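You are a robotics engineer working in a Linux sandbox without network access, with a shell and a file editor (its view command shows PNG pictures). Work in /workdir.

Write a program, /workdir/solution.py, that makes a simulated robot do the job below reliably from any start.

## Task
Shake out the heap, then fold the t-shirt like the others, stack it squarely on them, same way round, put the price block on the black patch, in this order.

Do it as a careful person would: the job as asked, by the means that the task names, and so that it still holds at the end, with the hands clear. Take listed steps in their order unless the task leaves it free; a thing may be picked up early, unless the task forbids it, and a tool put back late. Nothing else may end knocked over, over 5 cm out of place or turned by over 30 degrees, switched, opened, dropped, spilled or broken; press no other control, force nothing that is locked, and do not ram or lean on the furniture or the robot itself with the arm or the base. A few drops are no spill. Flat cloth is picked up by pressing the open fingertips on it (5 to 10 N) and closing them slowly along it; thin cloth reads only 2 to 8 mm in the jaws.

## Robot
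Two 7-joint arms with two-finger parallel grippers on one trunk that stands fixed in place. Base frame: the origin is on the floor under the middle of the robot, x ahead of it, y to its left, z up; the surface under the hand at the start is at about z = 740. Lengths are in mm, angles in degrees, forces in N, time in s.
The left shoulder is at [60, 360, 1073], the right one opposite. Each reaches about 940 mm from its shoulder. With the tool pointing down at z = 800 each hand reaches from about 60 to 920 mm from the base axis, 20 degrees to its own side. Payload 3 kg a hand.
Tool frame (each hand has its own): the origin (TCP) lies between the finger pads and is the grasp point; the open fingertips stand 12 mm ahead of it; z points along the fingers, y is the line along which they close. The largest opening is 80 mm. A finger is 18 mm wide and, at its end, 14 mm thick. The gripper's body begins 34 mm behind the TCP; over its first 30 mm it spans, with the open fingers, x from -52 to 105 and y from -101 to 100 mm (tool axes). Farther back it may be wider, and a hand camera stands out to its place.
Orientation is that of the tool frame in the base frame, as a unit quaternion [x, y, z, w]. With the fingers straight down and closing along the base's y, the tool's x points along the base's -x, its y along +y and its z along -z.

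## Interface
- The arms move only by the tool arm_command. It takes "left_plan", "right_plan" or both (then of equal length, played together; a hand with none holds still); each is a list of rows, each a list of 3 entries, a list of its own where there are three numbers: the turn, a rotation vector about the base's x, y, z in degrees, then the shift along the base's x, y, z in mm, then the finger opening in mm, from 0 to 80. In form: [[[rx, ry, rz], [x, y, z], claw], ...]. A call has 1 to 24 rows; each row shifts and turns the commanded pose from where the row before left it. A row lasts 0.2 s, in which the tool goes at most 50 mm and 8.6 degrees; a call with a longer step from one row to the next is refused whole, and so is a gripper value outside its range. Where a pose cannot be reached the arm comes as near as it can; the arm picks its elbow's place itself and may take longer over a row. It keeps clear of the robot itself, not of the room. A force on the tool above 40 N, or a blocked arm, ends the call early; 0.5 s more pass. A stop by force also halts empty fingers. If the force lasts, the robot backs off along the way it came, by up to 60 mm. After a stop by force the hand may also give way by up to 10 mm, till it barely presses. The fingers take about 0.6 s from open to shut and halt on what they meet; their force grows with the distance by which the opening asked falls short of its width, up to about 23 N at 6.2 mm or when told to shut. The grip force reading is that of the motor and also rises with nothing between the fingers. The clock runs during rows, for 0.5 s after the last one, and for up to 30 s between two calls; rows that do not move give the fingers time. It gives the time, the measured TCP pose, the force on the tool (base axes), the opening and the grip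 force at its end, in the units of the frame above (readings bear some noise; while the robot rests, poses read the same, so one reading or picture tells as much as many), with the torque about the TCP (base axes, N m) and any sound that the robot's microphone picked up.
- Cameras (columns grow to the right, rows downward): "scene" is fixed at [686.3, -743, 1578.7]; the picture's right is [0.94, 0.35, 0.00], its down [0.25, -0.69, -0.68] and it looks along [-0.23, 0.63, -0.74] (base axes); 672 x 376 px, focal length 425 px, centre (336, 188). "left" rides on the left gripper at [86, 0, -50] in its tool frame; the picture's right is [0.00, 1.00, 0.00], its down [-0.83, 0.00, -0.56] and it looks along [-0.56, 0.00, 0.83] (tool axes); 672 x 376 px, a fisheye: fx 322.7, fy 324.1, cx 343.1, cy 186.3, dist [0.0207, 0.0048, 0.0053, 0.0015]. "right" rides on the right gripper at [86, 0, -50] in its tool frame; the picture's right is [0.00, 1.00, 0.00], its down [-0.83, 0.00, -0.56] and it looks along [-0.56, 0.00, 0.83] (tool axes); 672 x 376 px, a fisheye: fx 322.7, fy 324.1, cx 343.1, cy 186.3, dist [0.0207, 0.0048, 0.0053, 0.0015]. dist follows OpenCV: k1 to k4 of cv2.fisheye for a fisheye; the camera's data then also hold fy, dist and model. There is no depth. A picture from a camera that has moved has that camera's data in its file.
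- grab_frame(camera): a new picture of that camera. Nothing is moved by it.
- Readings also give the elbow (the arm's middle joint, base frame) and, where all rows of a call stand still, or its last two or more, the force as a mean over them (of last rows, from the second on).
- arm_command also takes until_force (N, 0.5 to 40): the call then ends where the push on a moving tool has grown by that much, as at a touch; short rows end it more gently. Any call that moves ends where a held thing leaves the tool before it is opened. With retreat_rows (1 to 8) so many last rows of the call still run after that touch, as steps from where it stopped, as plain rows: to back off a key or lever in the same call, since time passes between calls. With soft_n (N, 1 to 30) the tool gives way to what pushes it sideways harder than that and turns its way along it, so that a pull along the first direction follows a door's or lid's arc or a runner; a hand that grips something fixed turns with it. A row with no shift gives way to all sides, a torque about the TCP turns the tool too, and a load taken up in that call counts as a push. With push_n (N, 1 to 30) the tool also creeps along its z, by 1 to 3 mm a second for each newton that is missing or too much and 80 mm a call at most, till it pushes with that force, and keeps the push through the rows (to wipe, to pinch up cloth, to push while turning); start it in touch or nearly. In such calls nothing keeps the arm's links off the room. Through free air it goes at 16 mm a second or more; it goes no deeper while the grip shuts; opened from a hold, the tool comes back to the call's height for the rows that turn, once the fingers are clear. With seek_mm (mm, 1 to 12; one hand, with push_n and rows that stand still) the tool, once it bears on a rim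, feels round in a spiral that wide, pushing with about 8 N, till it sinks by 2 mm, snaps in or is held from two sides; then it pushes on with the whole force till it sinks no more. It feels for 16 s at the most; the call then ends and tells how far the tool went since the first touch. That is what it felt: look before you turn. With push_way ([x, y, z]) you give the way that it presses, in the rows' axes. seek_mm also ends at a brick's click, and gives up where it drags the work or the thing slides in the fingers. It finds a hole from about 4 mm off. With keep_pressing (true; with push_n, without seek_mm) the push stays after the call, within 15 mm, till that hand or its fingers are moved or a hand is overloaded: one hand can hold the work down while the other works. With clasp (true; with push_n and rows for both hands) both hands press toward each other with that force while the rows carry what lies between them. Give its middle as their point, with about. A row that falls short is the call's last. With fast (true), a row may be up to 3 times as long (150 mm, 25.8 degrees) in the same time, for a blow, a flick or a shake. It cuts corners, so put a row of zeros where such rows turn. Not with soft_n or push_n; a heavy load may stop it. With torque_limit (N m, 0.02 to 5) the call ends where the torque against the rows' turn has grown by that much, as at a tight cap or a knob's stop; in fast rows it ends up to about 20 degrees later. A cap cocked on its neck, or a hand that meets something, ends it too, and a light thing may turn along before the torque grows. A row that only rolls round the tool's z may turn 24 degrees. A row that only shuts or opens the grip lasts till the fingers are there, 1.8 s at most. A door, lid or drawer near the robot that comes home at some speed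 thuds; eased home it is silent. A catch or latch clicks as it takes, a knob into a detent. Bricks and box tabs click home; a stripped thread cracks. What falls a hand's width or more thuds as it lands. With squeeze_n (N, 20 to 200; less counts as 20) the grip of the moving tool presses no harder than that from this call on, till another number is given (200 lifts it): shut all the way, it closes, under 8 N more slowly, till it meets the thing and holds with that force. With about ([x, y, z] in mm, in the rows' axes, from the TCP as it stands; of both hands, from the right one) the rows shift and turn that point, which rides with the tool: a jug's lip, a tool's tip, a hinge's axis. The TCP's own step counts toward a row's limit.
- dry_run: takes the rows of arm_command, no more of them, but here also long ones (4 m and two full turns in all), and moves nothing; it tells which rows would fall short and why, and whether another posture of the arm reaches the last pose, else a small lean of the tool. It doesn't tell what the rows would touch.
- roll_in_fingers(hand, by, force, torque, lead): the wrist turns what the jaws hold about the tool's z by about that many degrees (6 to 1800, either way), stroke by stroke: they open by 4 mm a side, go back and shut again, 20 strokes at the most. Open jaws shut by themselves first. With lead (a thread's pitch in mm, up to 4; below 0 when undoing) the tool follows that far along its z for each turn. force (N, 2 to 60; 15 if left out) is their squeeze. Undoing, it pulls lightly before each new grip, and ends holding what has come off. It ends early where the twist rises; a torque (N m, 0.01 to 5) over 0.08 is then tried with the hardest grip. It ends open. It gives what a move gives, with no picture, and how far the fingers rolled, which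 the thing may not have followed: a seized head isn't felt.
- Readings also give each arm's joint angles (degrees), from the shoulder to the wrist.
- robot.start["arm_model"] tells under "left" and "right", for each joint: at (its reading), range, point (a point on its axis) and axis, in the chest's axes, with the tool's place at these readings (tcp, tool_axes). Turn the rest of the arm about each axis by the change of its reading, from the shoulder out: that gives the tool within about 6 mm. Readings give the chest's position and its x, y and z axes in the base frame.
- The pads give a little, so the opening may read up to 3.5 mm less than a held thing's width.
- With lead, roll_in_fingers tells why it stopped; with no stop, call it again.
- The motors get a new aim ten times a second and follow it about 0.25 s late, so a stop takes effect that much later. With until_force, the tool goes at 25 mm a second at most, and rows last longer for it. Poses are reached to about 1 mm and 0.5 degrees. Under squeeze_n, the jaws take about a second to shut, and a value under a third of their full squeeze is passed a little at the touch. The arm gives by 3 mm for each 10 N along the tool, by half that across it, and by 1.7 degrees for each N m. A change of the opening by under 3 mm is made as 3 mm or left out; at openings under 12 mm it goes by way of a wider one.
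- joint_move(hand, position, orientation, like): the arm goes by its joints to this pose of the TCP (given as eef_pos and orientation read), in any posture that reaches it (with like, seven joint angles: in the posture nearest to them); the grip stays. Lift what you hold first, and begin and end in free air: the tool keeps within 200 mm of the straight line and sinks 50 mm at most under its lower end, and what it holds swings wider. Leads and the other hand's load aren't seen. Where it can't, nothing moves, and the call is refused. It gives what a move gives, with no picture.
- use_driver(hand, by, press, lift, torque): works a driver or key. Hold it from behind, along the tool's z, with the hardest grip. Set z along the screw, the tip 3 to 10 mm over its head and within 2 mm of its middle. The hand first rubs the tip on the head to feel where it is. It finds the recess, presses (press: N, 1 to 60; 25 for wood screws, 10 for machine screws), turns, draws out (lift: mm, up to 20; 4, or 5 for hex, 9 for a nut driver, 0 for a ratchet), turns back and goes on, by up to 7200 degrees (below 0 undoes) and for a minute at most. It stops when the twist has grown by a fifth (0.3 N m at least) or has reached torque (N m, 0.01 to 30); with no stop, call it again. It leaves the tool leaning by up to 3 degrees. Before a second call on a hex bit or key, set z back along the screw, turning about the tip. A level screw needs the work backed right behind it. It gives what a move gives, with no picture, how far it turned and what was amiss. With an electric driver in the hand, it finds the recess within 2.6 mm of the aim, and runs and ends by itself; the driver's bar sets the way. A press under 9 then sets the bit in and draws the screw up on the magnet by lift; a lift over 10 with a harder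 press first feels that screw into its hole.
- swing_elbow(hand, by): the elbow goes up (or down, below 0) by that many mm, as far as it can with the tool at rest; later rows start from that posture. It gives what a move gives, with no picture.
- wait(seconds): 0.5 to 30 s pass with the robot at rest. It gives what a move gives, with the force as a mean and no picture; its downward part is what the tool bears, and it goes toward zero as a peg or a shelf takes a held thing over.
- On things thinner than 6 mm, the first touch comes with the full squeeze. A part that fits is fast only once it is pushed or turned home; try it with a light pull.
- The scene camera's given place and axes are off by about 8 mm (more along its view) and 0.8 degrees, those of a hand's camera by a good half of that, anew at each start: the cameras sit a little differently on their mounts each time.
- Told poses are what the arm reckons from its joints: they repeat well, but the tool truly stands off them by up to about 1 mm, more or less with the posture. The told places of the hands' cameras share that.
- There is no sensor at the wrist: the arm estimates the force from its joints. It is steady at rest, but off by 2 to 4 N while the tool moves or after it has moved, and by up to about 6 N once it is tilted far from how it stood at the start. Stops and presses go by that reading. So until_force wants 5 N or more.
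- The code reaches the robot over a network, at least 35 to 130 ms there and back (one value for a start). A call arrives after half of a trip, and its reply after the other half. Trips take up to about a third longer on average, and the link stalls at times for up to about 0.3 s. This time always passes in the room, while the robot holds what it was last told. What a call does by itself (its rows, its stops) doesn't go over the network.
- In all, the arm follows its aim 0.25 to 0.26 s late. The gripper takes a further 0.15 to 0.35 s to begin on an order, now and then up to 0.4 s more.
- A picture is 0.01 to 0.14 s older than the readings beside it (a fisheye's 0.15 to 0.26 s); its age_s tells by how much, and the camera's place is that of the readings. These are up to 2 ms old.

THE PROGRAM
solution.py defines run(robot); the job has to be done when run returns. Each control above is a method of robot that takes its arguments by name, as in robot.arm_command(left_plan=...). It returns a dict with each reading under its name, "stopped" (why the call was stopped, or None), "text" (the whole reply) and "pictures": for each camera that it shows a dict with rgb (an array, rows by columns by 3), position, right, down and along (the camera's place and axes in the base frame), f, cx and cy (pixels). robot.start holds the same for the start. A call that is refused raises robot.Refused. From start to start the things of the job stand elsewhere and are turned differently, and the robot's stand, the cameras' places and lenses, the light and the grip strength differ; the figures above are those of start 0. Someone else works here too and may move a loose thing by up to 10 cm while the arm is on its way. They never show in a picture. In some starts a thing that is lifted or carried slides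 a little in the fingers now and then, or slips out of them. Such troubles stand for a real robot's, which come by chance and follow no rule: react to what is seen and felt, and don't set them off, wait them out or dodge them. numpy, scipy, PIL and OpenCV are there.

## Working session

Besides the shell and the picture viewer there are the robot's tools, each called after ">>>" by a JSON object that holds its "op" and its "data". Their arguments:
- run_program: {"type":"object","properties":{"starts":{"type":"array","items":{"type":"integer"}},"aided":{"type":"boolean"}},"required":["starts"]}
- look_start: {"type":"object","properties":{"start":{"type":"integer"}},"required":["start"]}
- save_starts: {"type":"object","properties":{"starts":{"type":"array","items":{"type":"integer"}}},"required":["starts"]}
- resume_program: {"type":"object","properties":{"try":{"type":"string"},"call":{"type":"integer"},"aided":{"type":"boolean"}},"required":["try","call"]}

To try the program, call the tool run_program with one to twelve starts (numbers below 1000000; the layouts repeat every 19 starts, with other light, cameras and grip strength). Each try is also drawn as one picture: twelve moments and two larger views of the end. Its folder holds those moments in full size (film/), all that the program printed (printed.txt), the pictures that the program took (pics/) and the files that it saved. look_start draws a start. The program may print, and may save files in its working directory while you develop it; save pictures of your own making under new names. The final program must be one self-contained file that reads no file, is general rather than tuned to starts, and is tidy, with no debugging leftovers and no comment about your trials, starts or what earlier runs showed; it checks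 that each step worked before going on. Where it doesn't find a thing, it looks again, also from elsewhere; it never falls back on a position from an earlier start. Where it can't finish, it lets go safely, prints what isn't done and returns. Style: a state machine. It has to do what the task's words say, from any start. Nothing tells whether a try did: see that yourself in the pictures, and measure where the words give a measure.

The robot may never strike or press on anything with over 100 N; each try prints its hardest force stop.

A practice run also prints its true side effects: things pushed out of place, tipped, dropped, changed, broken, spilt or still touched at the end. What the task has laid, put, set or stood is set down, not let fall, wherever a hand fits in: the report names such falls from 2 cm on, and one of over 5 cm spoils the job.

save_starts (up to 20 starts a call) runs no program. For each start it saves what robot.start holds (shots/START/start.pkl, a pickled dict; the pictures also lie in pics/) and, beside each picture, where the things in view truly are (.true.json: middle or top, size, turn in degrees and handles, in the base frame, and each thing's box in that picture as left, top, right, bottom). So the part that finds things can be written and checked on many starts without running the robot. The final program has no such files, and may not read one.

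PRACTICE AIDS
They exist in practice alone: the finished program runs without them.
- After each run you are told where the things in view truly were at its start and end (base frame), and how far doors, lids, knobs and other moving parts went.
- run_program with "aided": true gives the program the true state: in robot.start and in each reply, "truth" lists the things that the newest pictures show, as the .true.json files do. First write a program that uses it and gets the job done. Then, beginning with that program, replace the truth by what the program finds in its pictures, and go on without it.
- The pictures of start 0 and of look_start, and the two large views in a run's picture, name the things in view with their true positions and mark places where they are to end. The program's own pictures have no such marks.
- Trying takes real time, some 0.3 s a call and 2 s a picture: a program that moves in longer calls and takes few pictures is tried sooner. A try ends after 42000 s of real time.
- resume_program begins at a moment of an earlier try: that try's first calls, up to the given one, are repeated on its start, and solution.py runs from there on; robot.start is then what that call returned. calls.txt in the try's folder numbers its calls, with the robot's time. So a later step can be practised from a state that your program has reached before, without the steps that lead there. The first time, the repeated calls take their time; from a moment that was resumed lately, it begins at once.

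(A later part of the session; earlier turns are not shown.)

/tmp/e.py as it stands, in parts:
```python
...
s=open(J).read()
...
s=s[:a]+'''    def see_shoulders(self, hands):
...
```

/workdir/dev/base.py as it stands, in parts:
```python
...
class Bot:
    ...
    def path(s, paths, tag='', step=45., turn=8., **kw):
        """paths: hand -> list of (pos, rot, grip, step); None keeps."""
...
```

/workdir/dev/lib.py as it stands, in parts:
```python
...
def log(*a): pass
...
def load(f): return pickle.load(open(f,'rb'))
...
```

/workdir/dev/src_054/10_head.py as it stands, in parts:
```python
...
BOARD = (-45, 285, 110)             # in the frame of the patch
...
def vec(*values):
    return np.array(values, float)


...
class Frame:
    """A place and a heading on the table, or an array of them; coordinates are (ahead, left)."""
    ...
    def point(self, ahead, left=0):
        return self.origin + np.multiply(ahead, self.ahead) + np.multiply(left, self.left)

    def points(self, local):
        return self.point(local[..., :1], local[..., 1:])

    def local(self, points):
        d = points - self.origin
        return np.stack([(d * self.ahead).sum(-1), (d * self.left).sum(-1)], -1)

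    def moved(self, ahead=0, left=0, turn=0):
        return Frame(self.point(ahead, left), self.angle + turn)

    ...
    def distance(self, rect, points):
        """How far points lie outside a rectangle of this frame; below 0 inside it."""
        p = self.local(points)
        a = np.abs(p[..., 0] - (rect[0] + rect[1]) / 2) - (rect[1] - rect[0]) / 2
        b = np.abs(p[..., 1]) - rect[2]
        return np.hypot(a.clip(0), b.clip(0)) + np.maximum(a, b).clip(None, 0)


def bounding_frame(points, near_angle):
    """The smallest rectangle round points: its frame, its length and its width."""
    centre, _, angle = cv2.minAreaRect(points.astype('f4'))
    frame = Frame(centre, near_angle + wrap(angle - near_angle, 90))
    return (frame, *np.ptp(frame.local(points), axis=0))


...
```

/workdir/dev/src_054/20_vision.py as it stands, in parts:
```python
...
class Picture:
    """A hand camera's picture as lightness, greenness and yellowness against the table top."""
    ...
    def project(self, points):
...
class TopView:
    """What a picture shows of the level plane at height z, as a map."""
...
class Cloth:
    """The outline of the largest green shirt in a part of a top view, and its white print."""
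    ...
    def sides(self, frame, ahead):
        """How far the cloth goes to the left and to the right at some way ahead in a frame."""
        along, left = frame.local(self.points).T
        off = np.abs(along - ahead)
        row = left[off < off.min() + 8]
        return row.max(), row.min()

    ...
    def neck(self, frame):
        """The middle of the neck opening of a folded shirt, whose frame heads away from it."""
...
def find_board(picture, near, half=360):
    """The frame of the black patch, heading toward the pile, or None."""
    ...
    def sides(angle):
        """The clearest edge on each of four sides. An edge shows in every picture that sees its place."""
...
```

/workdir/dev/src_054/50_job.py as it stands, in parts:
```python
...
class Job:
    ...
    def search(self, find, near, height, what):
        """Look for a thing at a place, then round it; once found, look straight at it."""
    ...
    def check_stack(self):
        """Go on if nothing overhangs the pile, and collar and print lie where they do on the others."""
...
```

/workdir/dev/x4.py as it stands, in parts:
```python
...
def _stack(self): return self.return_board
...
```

View /workdir/runs/054_start200/film.png

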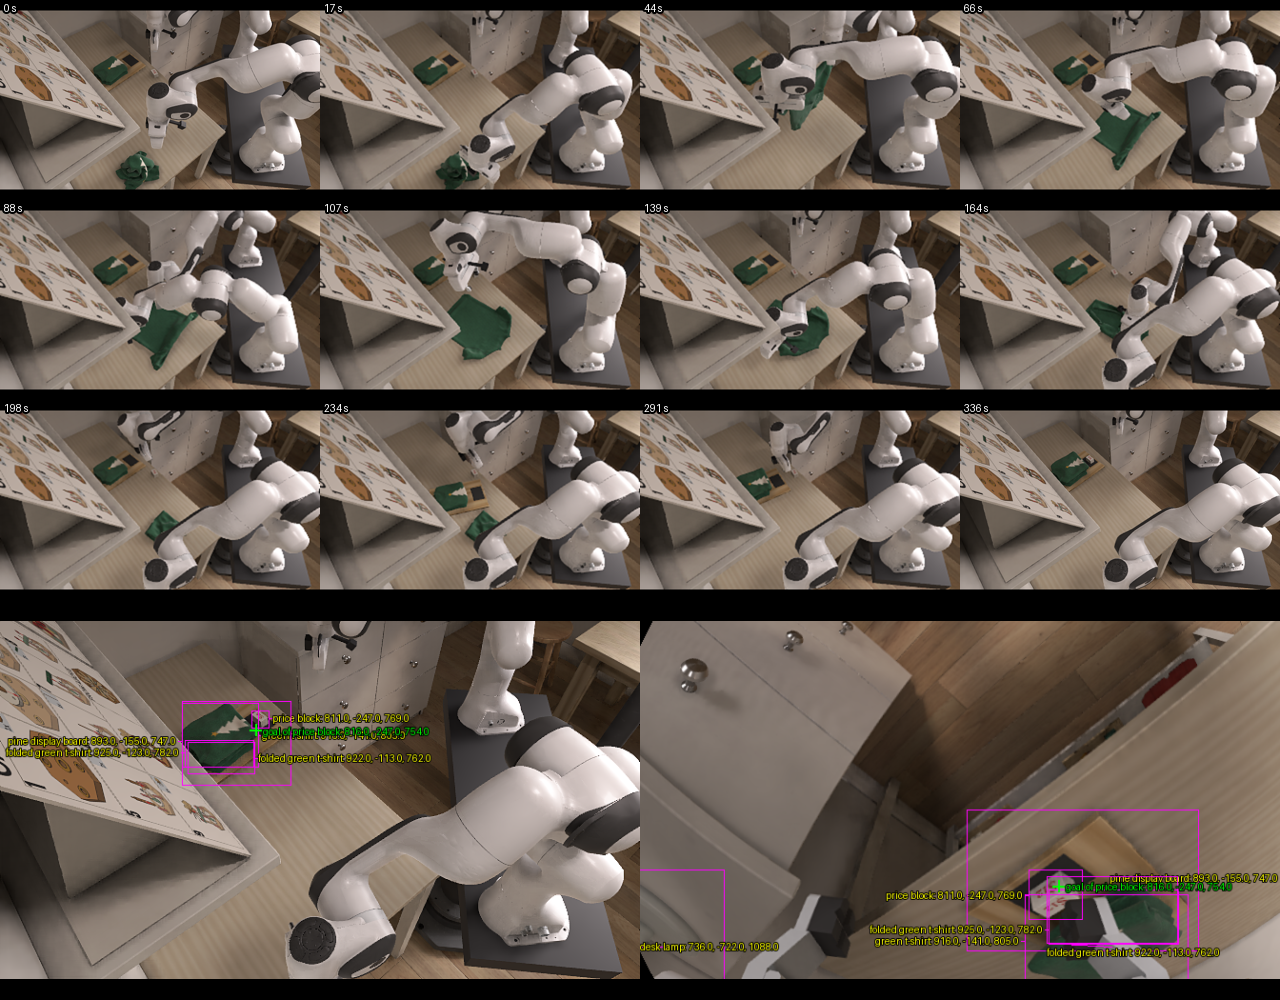

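```bash
cd /workdir && sed -n 195,240p runs/054_start200/calls.txt | cut -c1-160; ls runs/054_start200/pics | grep png | tr '\n' ' '; cat runs/054_start200/pics/304_right.json; cat dev/lib.py; cat dev/gate.py | head -40
```

```text
195 257.1 s dry_run
196 261.1 s arm_command
197 261.1 s dry_run
198 264.3 s arm_command
199 264.4 s dry_run
200 268.7 s arm_command
201 268.8 s grab_frame
202 268.9 s dry_run
203 270.7 s arm_command
204 270.8 s grab_frame
205 270.9 s dry_run
206 274.7 s arm_command
207 274.7 s dry_run
208 275.9 s arm_command
209 276.0 s dry_run
210 278.0 s arm_command
211 278.1 s dry_run
212 279.5 s arm_command
213 279.6 s dry_run
214 281.7 s arm_command
215 281.8 s grab_frame
216 282.0 s dry_run
217 285.8 s arm_command
218 285.8 s dry_run
219 287.0 s arm_command
220 287.1 s dry_run
221 289.5 s arm_command
222 289.6 s dry_run
223 291.1 s arm_command
224 291.2 s dry_run
225 292.8 s arm_command
226 292.9 s grab_frame
227 293.1 s dry_run
228 296.9 s arm_command
229 297.0 s dry_run
230 298.1 s arm_command
231 298.2 s dry_run
232 300.7 s arm_command
233 300.8 s dry_run
234 302.2 s arm_command
235 302.2 s dry_run
236 304.0 s arm_command
237 304.1 s grab_frame
238 304.2 s dry_run
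239 308.4 s arm_command
240 308.5 s dry_run
000_left.png 000_right.png 000_scene.png 003_left.png 004_right.png 008_left.png 009_right.png 012_right.png 016_left.png 020_left.png 031_right.png 034_right.png 053_left.png 056_left.png 060_left.png 063_right.png 067_right.png 071_left.png 074_right.png 093_left.png 096_left.png 107_left.png 110_left.png 120_left.png 124_left.png 134_left.png 138_right.png 149_left.png 153_right.png 163_left.png 166_right.png 170_right.png 173_right.png 185_right.png 193_right.png 205_right.png 208_right.png 211_left.png 214_right.png 221_left.png 222_right.png 232_right.png 235_right.png 247_right.png 259_right.png 270_right.png 282_right.png 285_right.png 288_right.png 304_right.png {"position": [698.6, -264.9, 1020.9], "right": [-0.1418, 0.9899, -0.0016], "down": [0.8946, 0.1289, 0.4279], "along": [0.4239, 0.0593, -0.9039], "f": 322.7, "cx": 343.1, "cy": 186.3, "fy": 324.1, "dist": [0.0207, 0.0048, 0.0053, 0.0015], "model": "fisheye", "age_s": 0.189}import sys, glob, pickle, time
def log(*a): pass
exec(''.join(open(f).read() for f in sorted(glob.glob('/workdir/src/[1-4]*.py'))))
np.set_printoptions(precision=0, suppress=True, linewidth=200)
def load(f): return pickle.load(open(f,'rb'))
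def T(d,n):
    t=d['truth']; t=t['things'] if isinstance(t,dict) else t
    return [x for x in t if x['name']==n]
exec(open('/workdir/dev/lib.py').read())
import re
def num(g): return sorted(glob.glob(g),key=lambda f:int(re.search(r'/(?:v|job)_(\d+)',f)[1]))
R=[]
for d in sorted(glob.glob('/workdir/runs/04[89]*')+glob.glob('/workdir/runs/05[023]*')):
    for f,j in zip(num(d+'/v_*check_stack.pkl'),num(d+'/job_*check_stack.pkl')):
        D=load(f); Jb=load(j); P=Frame(*Jb['pile']); B=Frame(*Jb['board']); v=TopView(Picture(D['pic'],D['mount']),B.point(165),805,220); c=Cloth(v,B.distance(BOARD,v.xy)<45)
        if c.print_area<1200: continue
        p=P.local(v.xy[c.print]); tip=p[p[:,0]>p[:,0].max()-20].mean(0); t=T(D,'green t-shirt')[0]
        star=c.mask&ndi.binary_erosion(c.mask,iterations=10); y=np.where(star,cv2.blur(v.yellow-v.green,(5,5)),-9); s=P.local(v.xy[np.unravel_index(np.argmax(y),y.shape)])
        R.append((int(d[-3:]),P.local(vec(*t['neck'][:2]))[1],P.local(c.neck(P.moved(turn=180)))[1],*tip,*p.mean(0),*s,c.print_area,np.abs(P.local(c.points)[:,1]).max(),np.abs(P.local(np.array(t['corners'])[:,:2])[:,1]).max()))
R=np.array(R); print(len(R),R.mean(0),R.std(0)); print(R.min(0),R.max(0)); np.set_printoptions(precision=2)
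for ks in ([2],[4],[8],[2,4],[2,8],[2,4,6],[2,8,6]):
    A=np.c_[R[:,ks],np.ones(len(R))]; c=np.linalg.lstsq(A,R[:,1],rcond=None)[0]; e=R[:,1]-A@c; print(ks,c,e.std().round(1),np.abs(e).max().round(1))
```

```bash
cd /workdir && cat > dev/un.py <<'E'
"""measure the stack of unaided runs from their pictures: un.py RUN"""
exec(open('/workdir/dev/lib.py').read())
import json,os
from PIL import Image
def pic(f):
    d=json.load(open(f[:-4]+'.json')); d['rgb']=np.array(Image.open(f).convert('RGB')); d['position']=np.array(d['position']); return d
def top(d,P,z,half=150,step=.8):
    o=np.arange(half,-half,-step); g=np.dstack(np.meshgrid(o,o,indexing='ij')); xy=P.points(g)
    c,r=Picture(d).project(np.dstack([xy,np.full(xy.shape[:2],z)])); im=cv2.remap(d['rgb'],c,r,cv2.INTER_CUBIC)
    return (255*(im/255.)**.6).astype('u1')
tiles=[];raws=[]
for run in sorted(glob.glob(f'/workdir/runs/{sys.argv[1]}_*')):
    fs=sorted(glob.glob(run+'/pics/*.png')); n=[int(os.path.basename(f).split('_')[0]) for f in fs]
    i=max(i for i in range(8,len(fs)-1) if n[i+1]==n[i]+1 and 'left' in fs[i] and 'right' in fs[i+1])
    bare,st=pic(fs[i-3]),pic(fs[i+2]); pb,ps=Picture(bare),Picture(st)
    B=find_board(pb,bare['position'][:2]+(40,0))
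    if B is None: B=find_board(Picture(pic(fs[i-4])),bare['position'][:2])
    v=TopView(pb,B.point(165),781,220,1); cb=Cloth(v,B.distance(BOARD,v.xy)<45); P,l,w=bounding_frame(cb.points,B.angle)
    v=TopView(ps,B.point(165),797,220,1); c=Cloth(v,B.distance(BOARD,v.xy)<45); q=P.local(c.points)
    vb=TopView(pb,B.point(165),793,220,1); cbp=Cloth(vb,B.distance(BOARD,vb.xy)<45); vs=TopView(ps,B.point(165),815,220,1); cs=Cloth(vs,B.distance(BOARD,vs.xy)<45)
    print(run[-3:],os.path.basename(fs[i+2]),'pile',round(l),round(w),'stack from',q.min(0),'to',q.max(0),'neck',P.local(c.neck(P.moved(turn=180))),'print',P.local(vs.xy[cs.print].mean(0)),'pile print',P.local(vb.xy[cbp.print].mean(0)))
    im=top(st,P,800); s=lambda a,b:(int((150-b)/.8),int((150-a)/.8))
    cv2.rectangle(im,s(100,90),s(-100,-90),(255,255,0),1); cv2.rectangle(im,s(115,105),s(-115,-105),(255,0,0),1); cv2.putText(im,run[-3:],(4,16),0,.6,(255,255,255),2); tiles.append(im)
    r=(255*(pic(fs[-1])['rgb']/255.)**.7).astype('u1')[:300,100:580].copy(); cv2.putText(r,run[-3:],(4,16),0,.6,(255,255,0),2); raws.append(r)
for name,T,c in (('stacks',tiles,4),('ends',raws,3)):
    while len(T)%c: T.append(0*T[0])
    Image.fromarray(np.vstack([np.hstack(T[k:k+c]) for k in range(0,len(T),c)])).save(f'/tmp/{name}.png')
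E
python3 dev/un.py 054
```

```text
200 232_right.png pile 185 168 stack from [-114.  -99.] to [ 99. 100.] neck [80. -7.] print [-61.  11.] pile print [-54.  -2.]
201 221_right.png pile 189 172 stack from [-100. -102.] to [108.  88.] neck [94. -6.] print [-49.   0.] pile print [-52.  -4.]
202 219_right.png pile 185 171 stack from [-104.  -93.] to [101.  96.] neck [88. -1.] print [-48.   9.] pile print [-52.  -3.]
203 359_right.png pile 187 171 stack from [-109. -101.] to [102.  96.] neck [ 87. -12.] print [-54.  -4.] pile print [-52.  -3.]
204 256_right.png pile 183 168 stack from [-103.  -90.] to [107.  94.] neck [92. -1.] print [-47.   1.] pile print [-51.  -3.]
205 269_right.png pile 185 168 stack from [-99. -94.] to [100.  97.] neck [85. -2.] print [-57.   2.] pile print [-55.  -3.]
206 392_right.png pile 189 173 stack from [-102. -104.] to [104.  97.] neck [90.  1.] print [-55.  11.] pile print [-52.  -4.]
207 244_right.png pile 186 170 stack from [-101.  -96.] to [101.  97.] neck [88.  2.] print [-47.   9.] pile print [-54.  -2.]
208 646_right.png pile 189 171 stack from [-105.  -99.] to [104. 101.] neck [90. -2.] print [-53.  -8.] pile print [-54.  -4.]
209 453_right.png pile 194 177 stack from [-110.  -98.] to [105.  99.] neck [89. -5.] print [-62.  -2.] pile print [-54.  -3.]
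210 246_right.png pile 188 170 stack from [-101. -101.] to [99. 96.] neck [87. 14.] print [-54.   8.] pile print [-54.  -3.]
211 266_right.png pile 185 170 stack from [-109. -102.] to [ 98. 102.] neck [83. -1.] print [-54.   0.] pile print [-51.  -3.]
```

View /tmp/stacks.png

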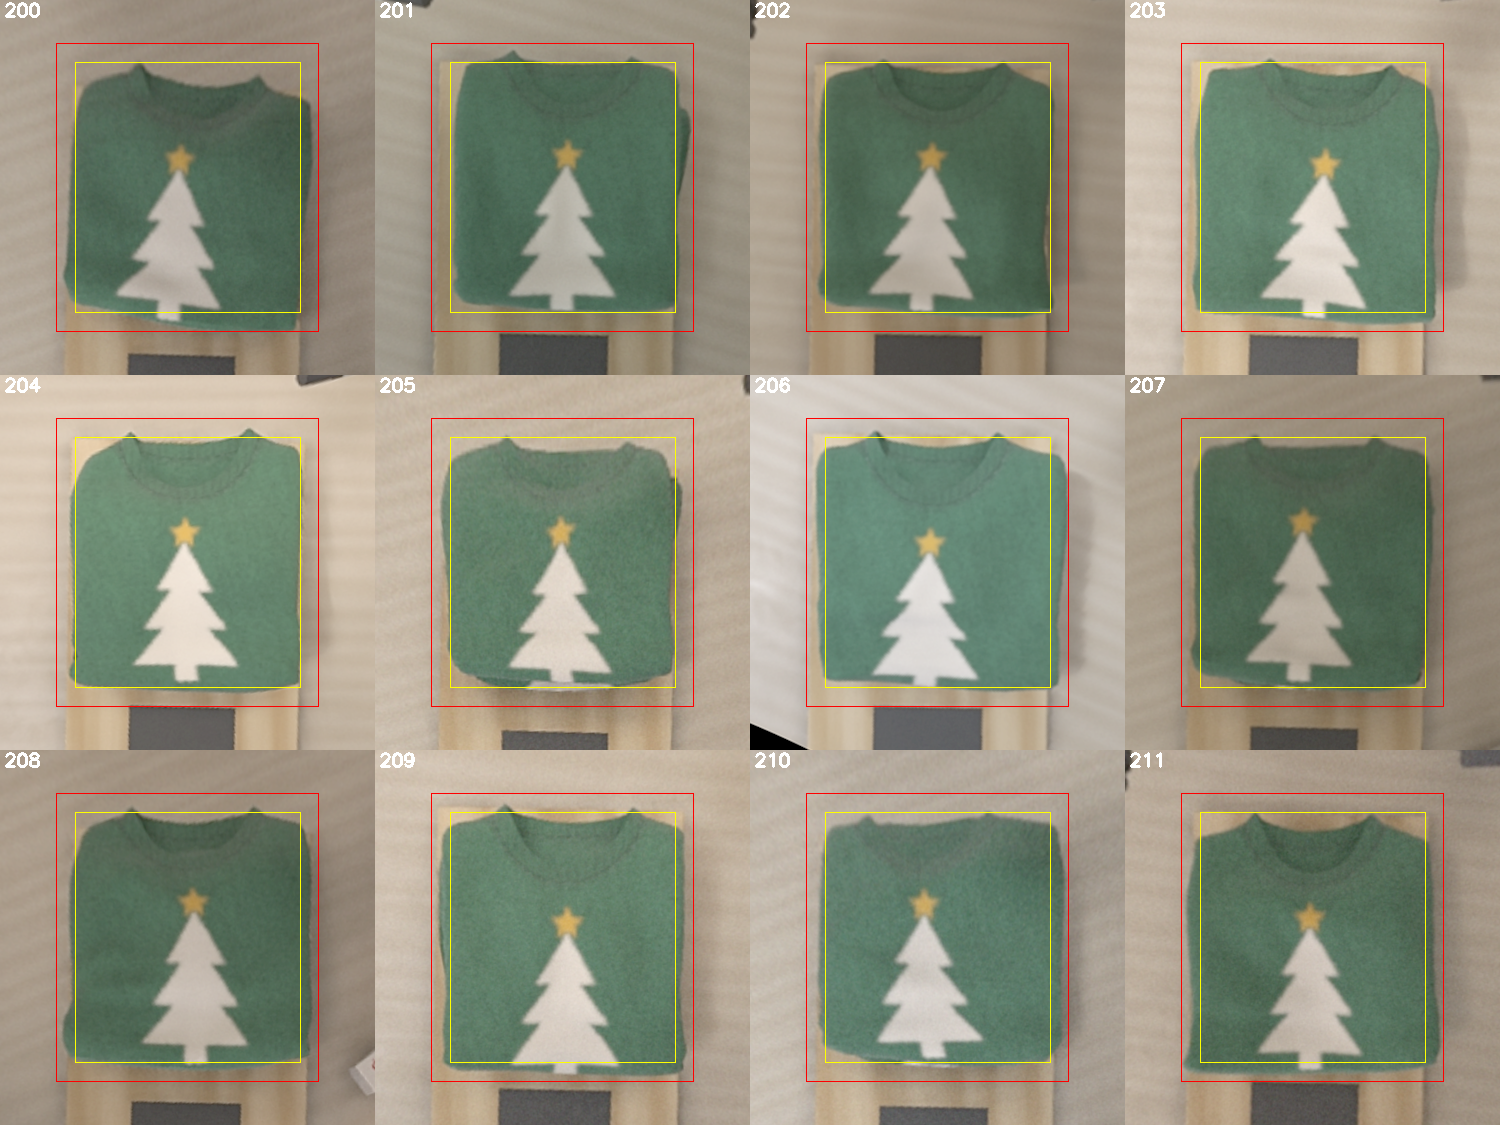

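View /tmp/ends.png

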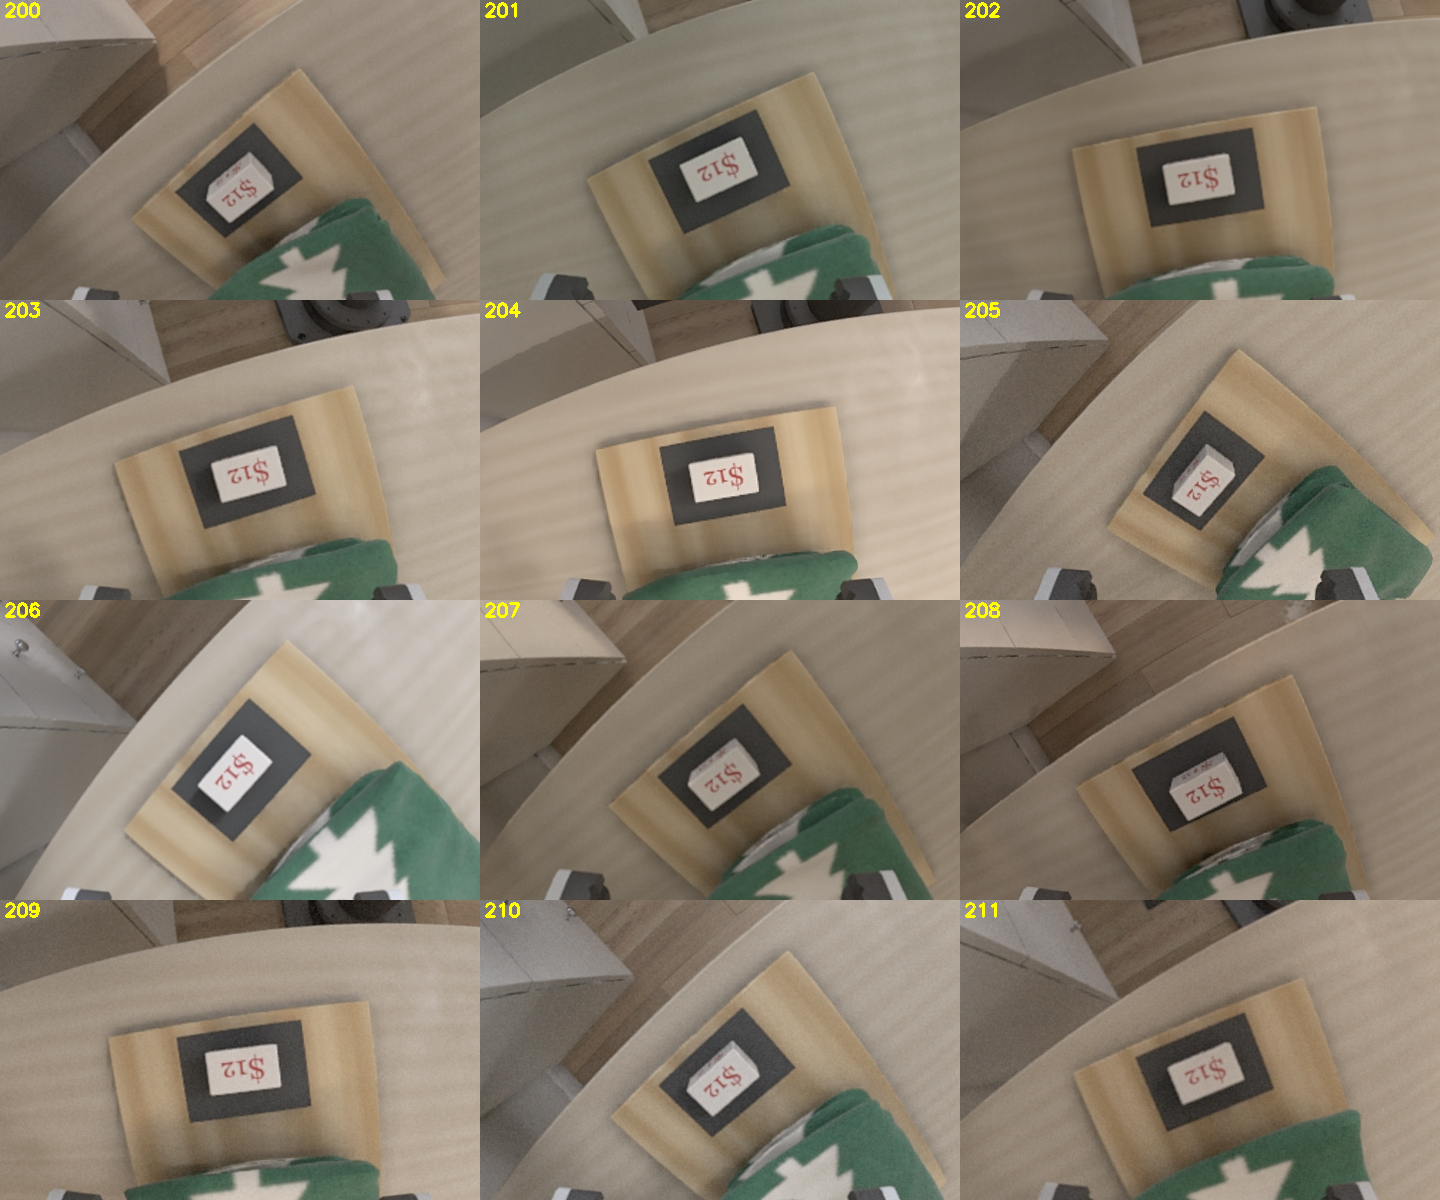

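```bash
cd /workdir && cat > /tmp/sc.py <<'E'
exec(open('/workdir/dev/lib.py').read())
import re
def num(g): return sorted(glob.glob(g),key=lambda f:int(re.search(r'/(?:v|job)_(\d+)',f)[1]))
first=True
for d in sorted(glob.glob('/workdir/runs/05[23]*')):
    f=num(d+'/v_*check_stack.pkl')[-1]; j=num(d+'/job_*check_stack.pkl')[-1]
    k=int(re.search(r'/v_(\d+)',f)[1]); fb=glob.glob(d+f'/v_{k-8:02d}_stack.pkl')
    D=load(f); Jb=load(j); P=Frame(*Jb['pile']); B=Frame(*Jb['board'])
    if first: print(T(D,'green t-shirt'),T(D,'folded green t-shirt'),T(D,'pine display board')); first=False
    if not fb: continue
    Db=load(fb[0]); out=[]
    for m in (D['mount'],np.zeros(6)):
        v=TopView(Picture(Db['pic'],m),B.point(165),781,220,1); cb=Cloth(v,B.distance(BOARD,v.xy)<45); Q,l,w=bounding_frame(cb.points,B.angle)
        v=TopView(Picture(D['pic'],m),B.point(165),797,220,1); c=Cloth(v,B.distance(BOARD,v.xy)<45); q=Q.local(c.points)
        out+=['pile',round(l),round(w),'stack',np.ptp(q,axis=0),(q.max(0)+q.min(0))/2]
    t=T(D,'green t-shirt')[0]; fs=T(Db,'folded green t-shirt'); top=max(fs,key=lambda x:x.get('middle',x.get('centre'))[2])
    TP=Frame(top.get('middle',top.get('centre'))[:2],P.angle)
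    print(d[-3:],*out,'| true',t.get('size'),TP.local(vec(*t.get('middle',t.get('centre'))[:2])),top.get('size'),'seen pile centre',TP.local(P.origin))
E
python3 /tmp/sc.py
```

```text
[{'name': 'green t-shirt', 'centre': [605.0, -283.0, 805.0], 'corners': [[521.0, -198.0, 815.0], [518.0, -363.0, 808.0], [698.0, -378.0, 806.0], [681.0, -179.0, 796.0]], 'top_z': 823.0, 'own_corners': [[691.0, -232.0, 799.0], [680.0, -322.0, 801.0], [645.0, -285.0, 800.0], [630.0, -286.0, 808.0]], 'lies_open': 0.31, 'neck': [703.0, -283.0, 794.0]}] [{'name': 'folded green t-shirt', 'centre': [611.0, -284.0, 782.0], 'size': [180.0, 199.0, 20.0], 'yaw': -89.0, 'tilt': 0, 'foot_top_z': [772.0, 793.0]}, {'name': 'folded green t-shirt', 'centre': [617.0, -279.0, 762.0], 'size': [180.0, 199.0, 20.0], 'yaw': -91.0, 'tilt': 0, 'foot_top_z': [749.0, 774.0]}] [{'name': 'pine display board', 'centre': [566.0, -280.0, 747.0], 'size': [220.0, 330.0, 14.0], 'yaw': -90.0, 'tilt': 0, 'foot_top_z': [740.0, 754.0]}]
152 pile 187 171 stack [204. 201.] [1. 2.] pile 184 168 stack [201. 197.] [1. 2.] | true None [-6.  1.] [180.0, 199.0, 20.0] seen pile centre [ 1. -1.]
153 pile 191 174 stack [200. 197.] [1. 4.] pile 185 168 stack [193. 191.] [1. 4.] | true None [-5.  4.] [180.0, 199.0, 20.0] seen pile centre [-0. -0.]
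154 pile 183 168 stack [196. 193.] [2. 1.] pile 182 167 stack [195. 192.] [2. 1.] | true None [-4.  1.] [180.0, 199.0, 20.0] seen pile centre [-0. -1.]
155 pile 185 168 stack [197. 199.] [0. 7.] pile 186 170 stack [198. 200.] [0. 7.] | true None [-7.  2.] [180.0, 199.0, 20.0] seen pile centre [-2. -2.]
156 pile 186 169 stack [199. 204.] [2. 4.] pile 186 169 stack [199. 204.] [2. 4.] | true None [-3.  2.] [180.0, 199.0, 20.0] seen pile centre [-1.  0.]
157 pile 192 175 stack [207. 195.] [1. 0.] pile 192 175 stack [207. 195.] [1. 0.] | true None [-6. -1.] [180.0, 199.0, 20.0] seen pile centre [ 1. -3.]
158 pile 186 170 stack [199. 187.] [ 4. -1.] pile 185 169 stack [199. 187.] [ 5. -1.] | true None [-3. -6.] [180.0, 199.0, 20.0] seen pile centre [ 1. -2.]
159 pile 184 168 stack [200. 196.] [ 7. -3.] pile 187 171 stack [204. 198.] [ 6. -3.] | true None [-2. -0.] [180.0, 199.0, 20.0] seen pile centre [-1. -1.]
160 pile 189 171 stack [208. 192.] [6. 7.] pile 187 170 stack [205. 190.] [6. 6.] | true None [-3. -1.] [180.0, 199.0, 20.0] seen pile centre [-2. -3.]
161 pile 186 169 stack [201. 202.] [ 3. -7.] pile 187 170 stack [202. 203.] [ 3. -7.] | true None [-6. -6.] [180.0, 199.0, 20.0] seen pile centre [-3. -2.]
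162 pile 184 168 stack [198. 182.] [3. 6.] pile 184 168 stack [197. 182.] [3. 6.] | true None [-9.  0.] [180.0, 199.0, 20.0] seen pile centre [-2. -1.]
163 pile 186 171 stack [203. 201.] [-0. -2.] pile 190 174 stack [207. 205.] [-0. -2.] | true None [-9.  2.] [180.0, 199.0, 20.0] seen pile centre [-0.  0.]
164 pile 188 172 stack [211. 195.] [-3. -3.] pile 188 171 stack [211. 195.] [-3. -3.] | true None [-17.  -5.] [180.0, 199.0, 20.0] seen pile centre [-1. -0.]
165 pile 185 169 stack [203. 188.] [ 2. -2.] pile 184 168 stack [203. 187.] [ 1. -3.] | true None [-8.  0.] [180.0, 199.0, 20.0] seen pile centre [ 0. -1.]
166 pile 185 169 stack [197. 191.] [ 4. -0.] pile 184 168 stack [197. 189.] [ 5. -0.] | true None [-1.  5.] [180.0, 199.0, 20.0] seen pile centre [ 1. -0.]
167 pile 188 170 stack [198. 200.] [-0.  0.] pile 185 168 stack [194. 197.] [-0.  0.] | true None [-6.  1.] [180.0, 199.0, 20.0] seen pile centre [-0.  2.]
168 pile 185 169 stack [207. 207.] [-1. -0.] pile 184 169 stack [206. 206.] [-0. -0.] | true None [-12.  -1.] [180.0, 199.0, 20.0] seen pile centre [-0.  0.]
169 pile 187 170 stack [198. 196.] [-2. -4.] pile 189 171 stack [200. 197.] [-2. -4.] | true None [-3.  1.] [180.0, 199.0, 20.0] seen pile centre [1. 0.]
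170 pile 190 173 stack [207. 193.] [1. 1.] pile 189 172 stack [205. 192.] [1. 1.] | true None [-6. -5.] [180.0, 199.0, 20.0] seen pile centre [0. 0.]
171 pile 186 171 stack [201. 186.] [ 6. -2.] pile 186 171 stack [202. 186.] [ 6. -2.] | true None [-3. -1.] [180.0, 199.0, 20.0] seen pile centre [ 0. -2.]
172 pile 185 168 stack [197. 191.] [1. 1.] pile 183 167 stack [194. 189.] [1. 0.] | true None [-8. -0.] [180.0, 199.0, 20.0] seen pile centre [-2. -0.]
173 pile 189 173 stack [209. 198.] [ 5. -5.] pile 190 174 stack [209. 200.] [ 6. -5.] | true None [-4. -1.] [180.0, 199.0, 20.0] seen pile centre [-2. -0.]
174 pile 184 167 stack [194. 183.] [-6.  4.] pile 189 171 stack [199. 188.] [-6.  4.] | true None [0. 3.] [180.0, 199.0, 20.0] seen pile centre [5. 1.]
175 pile 185 169 stack [196. 197.] [2. 2.] pile 184 167 stack [194. 195.] [2. 2.] | true None [-12.   1.] [180.0, 199.0, 20.0] seen pile centre [-3. -1.]
```

```bash
cd /workdir && cat > /tmp/sc2.py <<'E'
exec(open('/workdir/dev/lib.py').read())
import re
from PIL import Image
def num(g): return sorted(glob.glob(g),key=lambda f:int(re.search(r'/(?:v|job)_(\d+)',f)[1]))
def top(D,P,z,half=180,step=.8):
    o=np.arange(half,-half,-step); g=np.dstack(np.meshgrid(o,o,indexing='ij')); xy=P.points(g)
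    c,r=Picture(D['pic'],D['mount']).project(np.dstack([xy,np.full(xy.shape[:2],z)])); im=cv2.remap(D['pic']['rgb'],c,r,cv2.INTER_CUBIC)
    return (255*(im/255.)**.6).astype('u1')
s=lambda p:(int((180-p[1])/.8),int((180-p[0])/.8))
tiles=[];R=[]
for d in sorted(glob.glob('/workdir/runs/05[23]*')):
    f=num(d+'/v_*check_stack.pkl')[-1]; k=int(re.search(r'/v_(\d+)',f)[1]); fb=glob.glob(d+f'/v_{k-8:02d}_stack.pkl')
    D=load(f); Db=load(fb[0]); fs=T(Db,'folded green t-shirt'); tp=max(fs,key=lambda x:x['centre'][2]); P=Frame(tp['centre'][:2],tp['yaw']+90)
    b=T(Db,'pine display board')[0]; B=Frame(b['centre'][:2],b['yaw']+90); t=T(D,'green t-shirt')[0]; cs=P.local(np.array(t['corners'])[:,:2])
    if d[-3:] in('152','168'):
        im=top(Db,P,754); cv2.polylines(im,[np.array([s(P.local(B.point(a,l))) for a,l in((165,110),(165,-110),(-165,-110),(-165,110))])],True,(255,0,0)); tiles.append(im)
        im=top(Db,P,781); cv2.rectangle(im,s((99.5,90)),s((-99.5,-90)),(255,255,0)); tiles.append(im)
        im=top(D,P,803); cv2.rectangle(im,s((99.5,90)),s((-99.5,-90)),(255,255,0)); [cv2.circle(im,s(c),3,(255,0,0),-1) for c in cs]; cv2.circle(im,s(P.local(vec(*t['neck'][:2]))),3,(255,0,255),-1); tiles.append(im)
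    L=open(d+'/log.txt').read(); st=re.findall(r'STRAIGHT \[.*?\] \S+ (\d+)',L)[-1]; pk=re.findall(r'PACKET \[.*?\] \S+ (\d+) (\d+)',L)[-1]
    v=TopView(Picture(D['pic'],D['mount']),P.origin,803,220,1); c=Cloth(v,B.distance((-165,165,110),v.xy)<45); Q,l,w=bounding_frame(c.points,P.angle)
    ws=[np.ptp(c.sides(Q,a)) for a in(-75,-40,0,40,65)]
    R.append([int(d[-3:]),int(st),int(pk[0]),int(pk[1]),l,w,*ws,np.ptp(cs[:,0]),np.ptp(cs[:,1]),t['top_z']])
R=np.array(R); print('start strip pkL pkW stackL stackW w(-75..65) trueL trueW top'); print(R); print(R.mean(0),R.std(0)); np.set_printoptions(precision=2); print(np.corrcoef(R[:,[1,3,5,12,13]].T))
Image.fromarray(np.vstack([np.hstack(tiles[:3]),np.hstack(tiles[3:])])).save('/tmp/sc.png')
E
python3 /tmp/sc2.py
```

```text
start strip pkL pkW stackL stackW w(-75..65) trueL trueW top
[[152. 184. 188. 185. 199. 197. 180. 181. 190. 196. 197. 180. 199. 823.]
 [153. 173. 189. 179. 196. 194. 176. 176. 182. 189. 194. 179. 177. 826.]
 [154. 169. 182. 186. 193. 184. 184. 178. 177. 179. 172. 190. 190. 827.]
 [155. 183. 188. 189. 193. 195. 188. 184. 187. 194. 195. 180. 197. 823.]
 [156. 183. 186. 184. 192. 200. 178. 183. 193. 199. 200. 178. 199. 821.]
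 [157. 176. 194. 179. 200. 192. 180. 180. 188. 192. 190. 189. 178. 823.]
 [158. 176. 190. 176. 196. 181. 176. 176. 179. 180. 177. 182. 183. 827.]
 [159. 170. 184. 175. 197. 192. 173. 173. 182. 190. 192. 183. 180. 825.]
 [160. 174. 189. 174. 202. 188. 174. 178. 183. 188. 188. 190. 171. 825.]
 [161. 181. 189. 183. 197. 193. 186. 185. 189. 192. 193. 191. 199. 825.]
 [162. 169. 184. 171. 193. 176. 171. 171. 173. 176. 168. 186. 169. 828.]
 [163. 181. 186. 183. 199. 197. 185. 184. 190. 195. 196. 183. 180. 824.]
 [164. 178. 192. 182. 208. 191. 189. 185. 186. 190. 179. 189. 176. 825.]
 [165. 179. 188. 178. 197. 180. 177. 176. 176. 179. 176. 183. 190. 826.]
 [166. 178. 185. 180. 193. 185. 183. 181. 182. 184. 185. 180. 181. 824.]
 [167. 189. 185. 189. 192. 192. 188. 189. 190. 191. 190. 180. 191. 824.]
 [168. 188. 186. 195. 198. 198. 195. 191. 192. 196. 194. 179. 195. 820.]
 [169. 178. 196. 180. 194. 193. 184. 185. 184. 193. 192. 178. 187. 826.]
 [170. 176. 190. 180. 201. 190. 186. 186. 188. 189. 187. 179. 186. 831.]
 [171. 170. 188. 173. 197. 182. 169. 170. 176. 182. 179. 186. 170. 826.]
 [172. 175. 192. 171. 193. 188. 169. 175. 182. 187. 179. 182. 178. 825.]
 [173. 180. 194. 185. 204. 195. 189. 185. 188. 195. 189. 185. 180. 824.]
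 [174. 168. 183. 173. 189. 180. 171. 165. 171. 178. 178. 183. 181. 825.]
 [175. 182. 186. 194. 194. 191. 191. 183. 189. 190. 186. 175. 187. 829.]]
[164. 178. 188. 181. 197. 190. 181. 180. 184. 189. 187. 183. 184. 825.] [7. 6. 4. 7. 4. 6. 7. 6. 6. 6. 8. 4. 9. 2.]
[[ 1.    0.77  0.67  0.67 -0.5 ]
 [ 0.77  1.    0.63  0.68 -0.31]
 [ 0.67  0.63  1.    0.51 -0.57]
 [ 0.67  0.68  0.51  1.   -0.35]
 [-0.5  -0.31 -0.57 -0.35  1.  ]]
```

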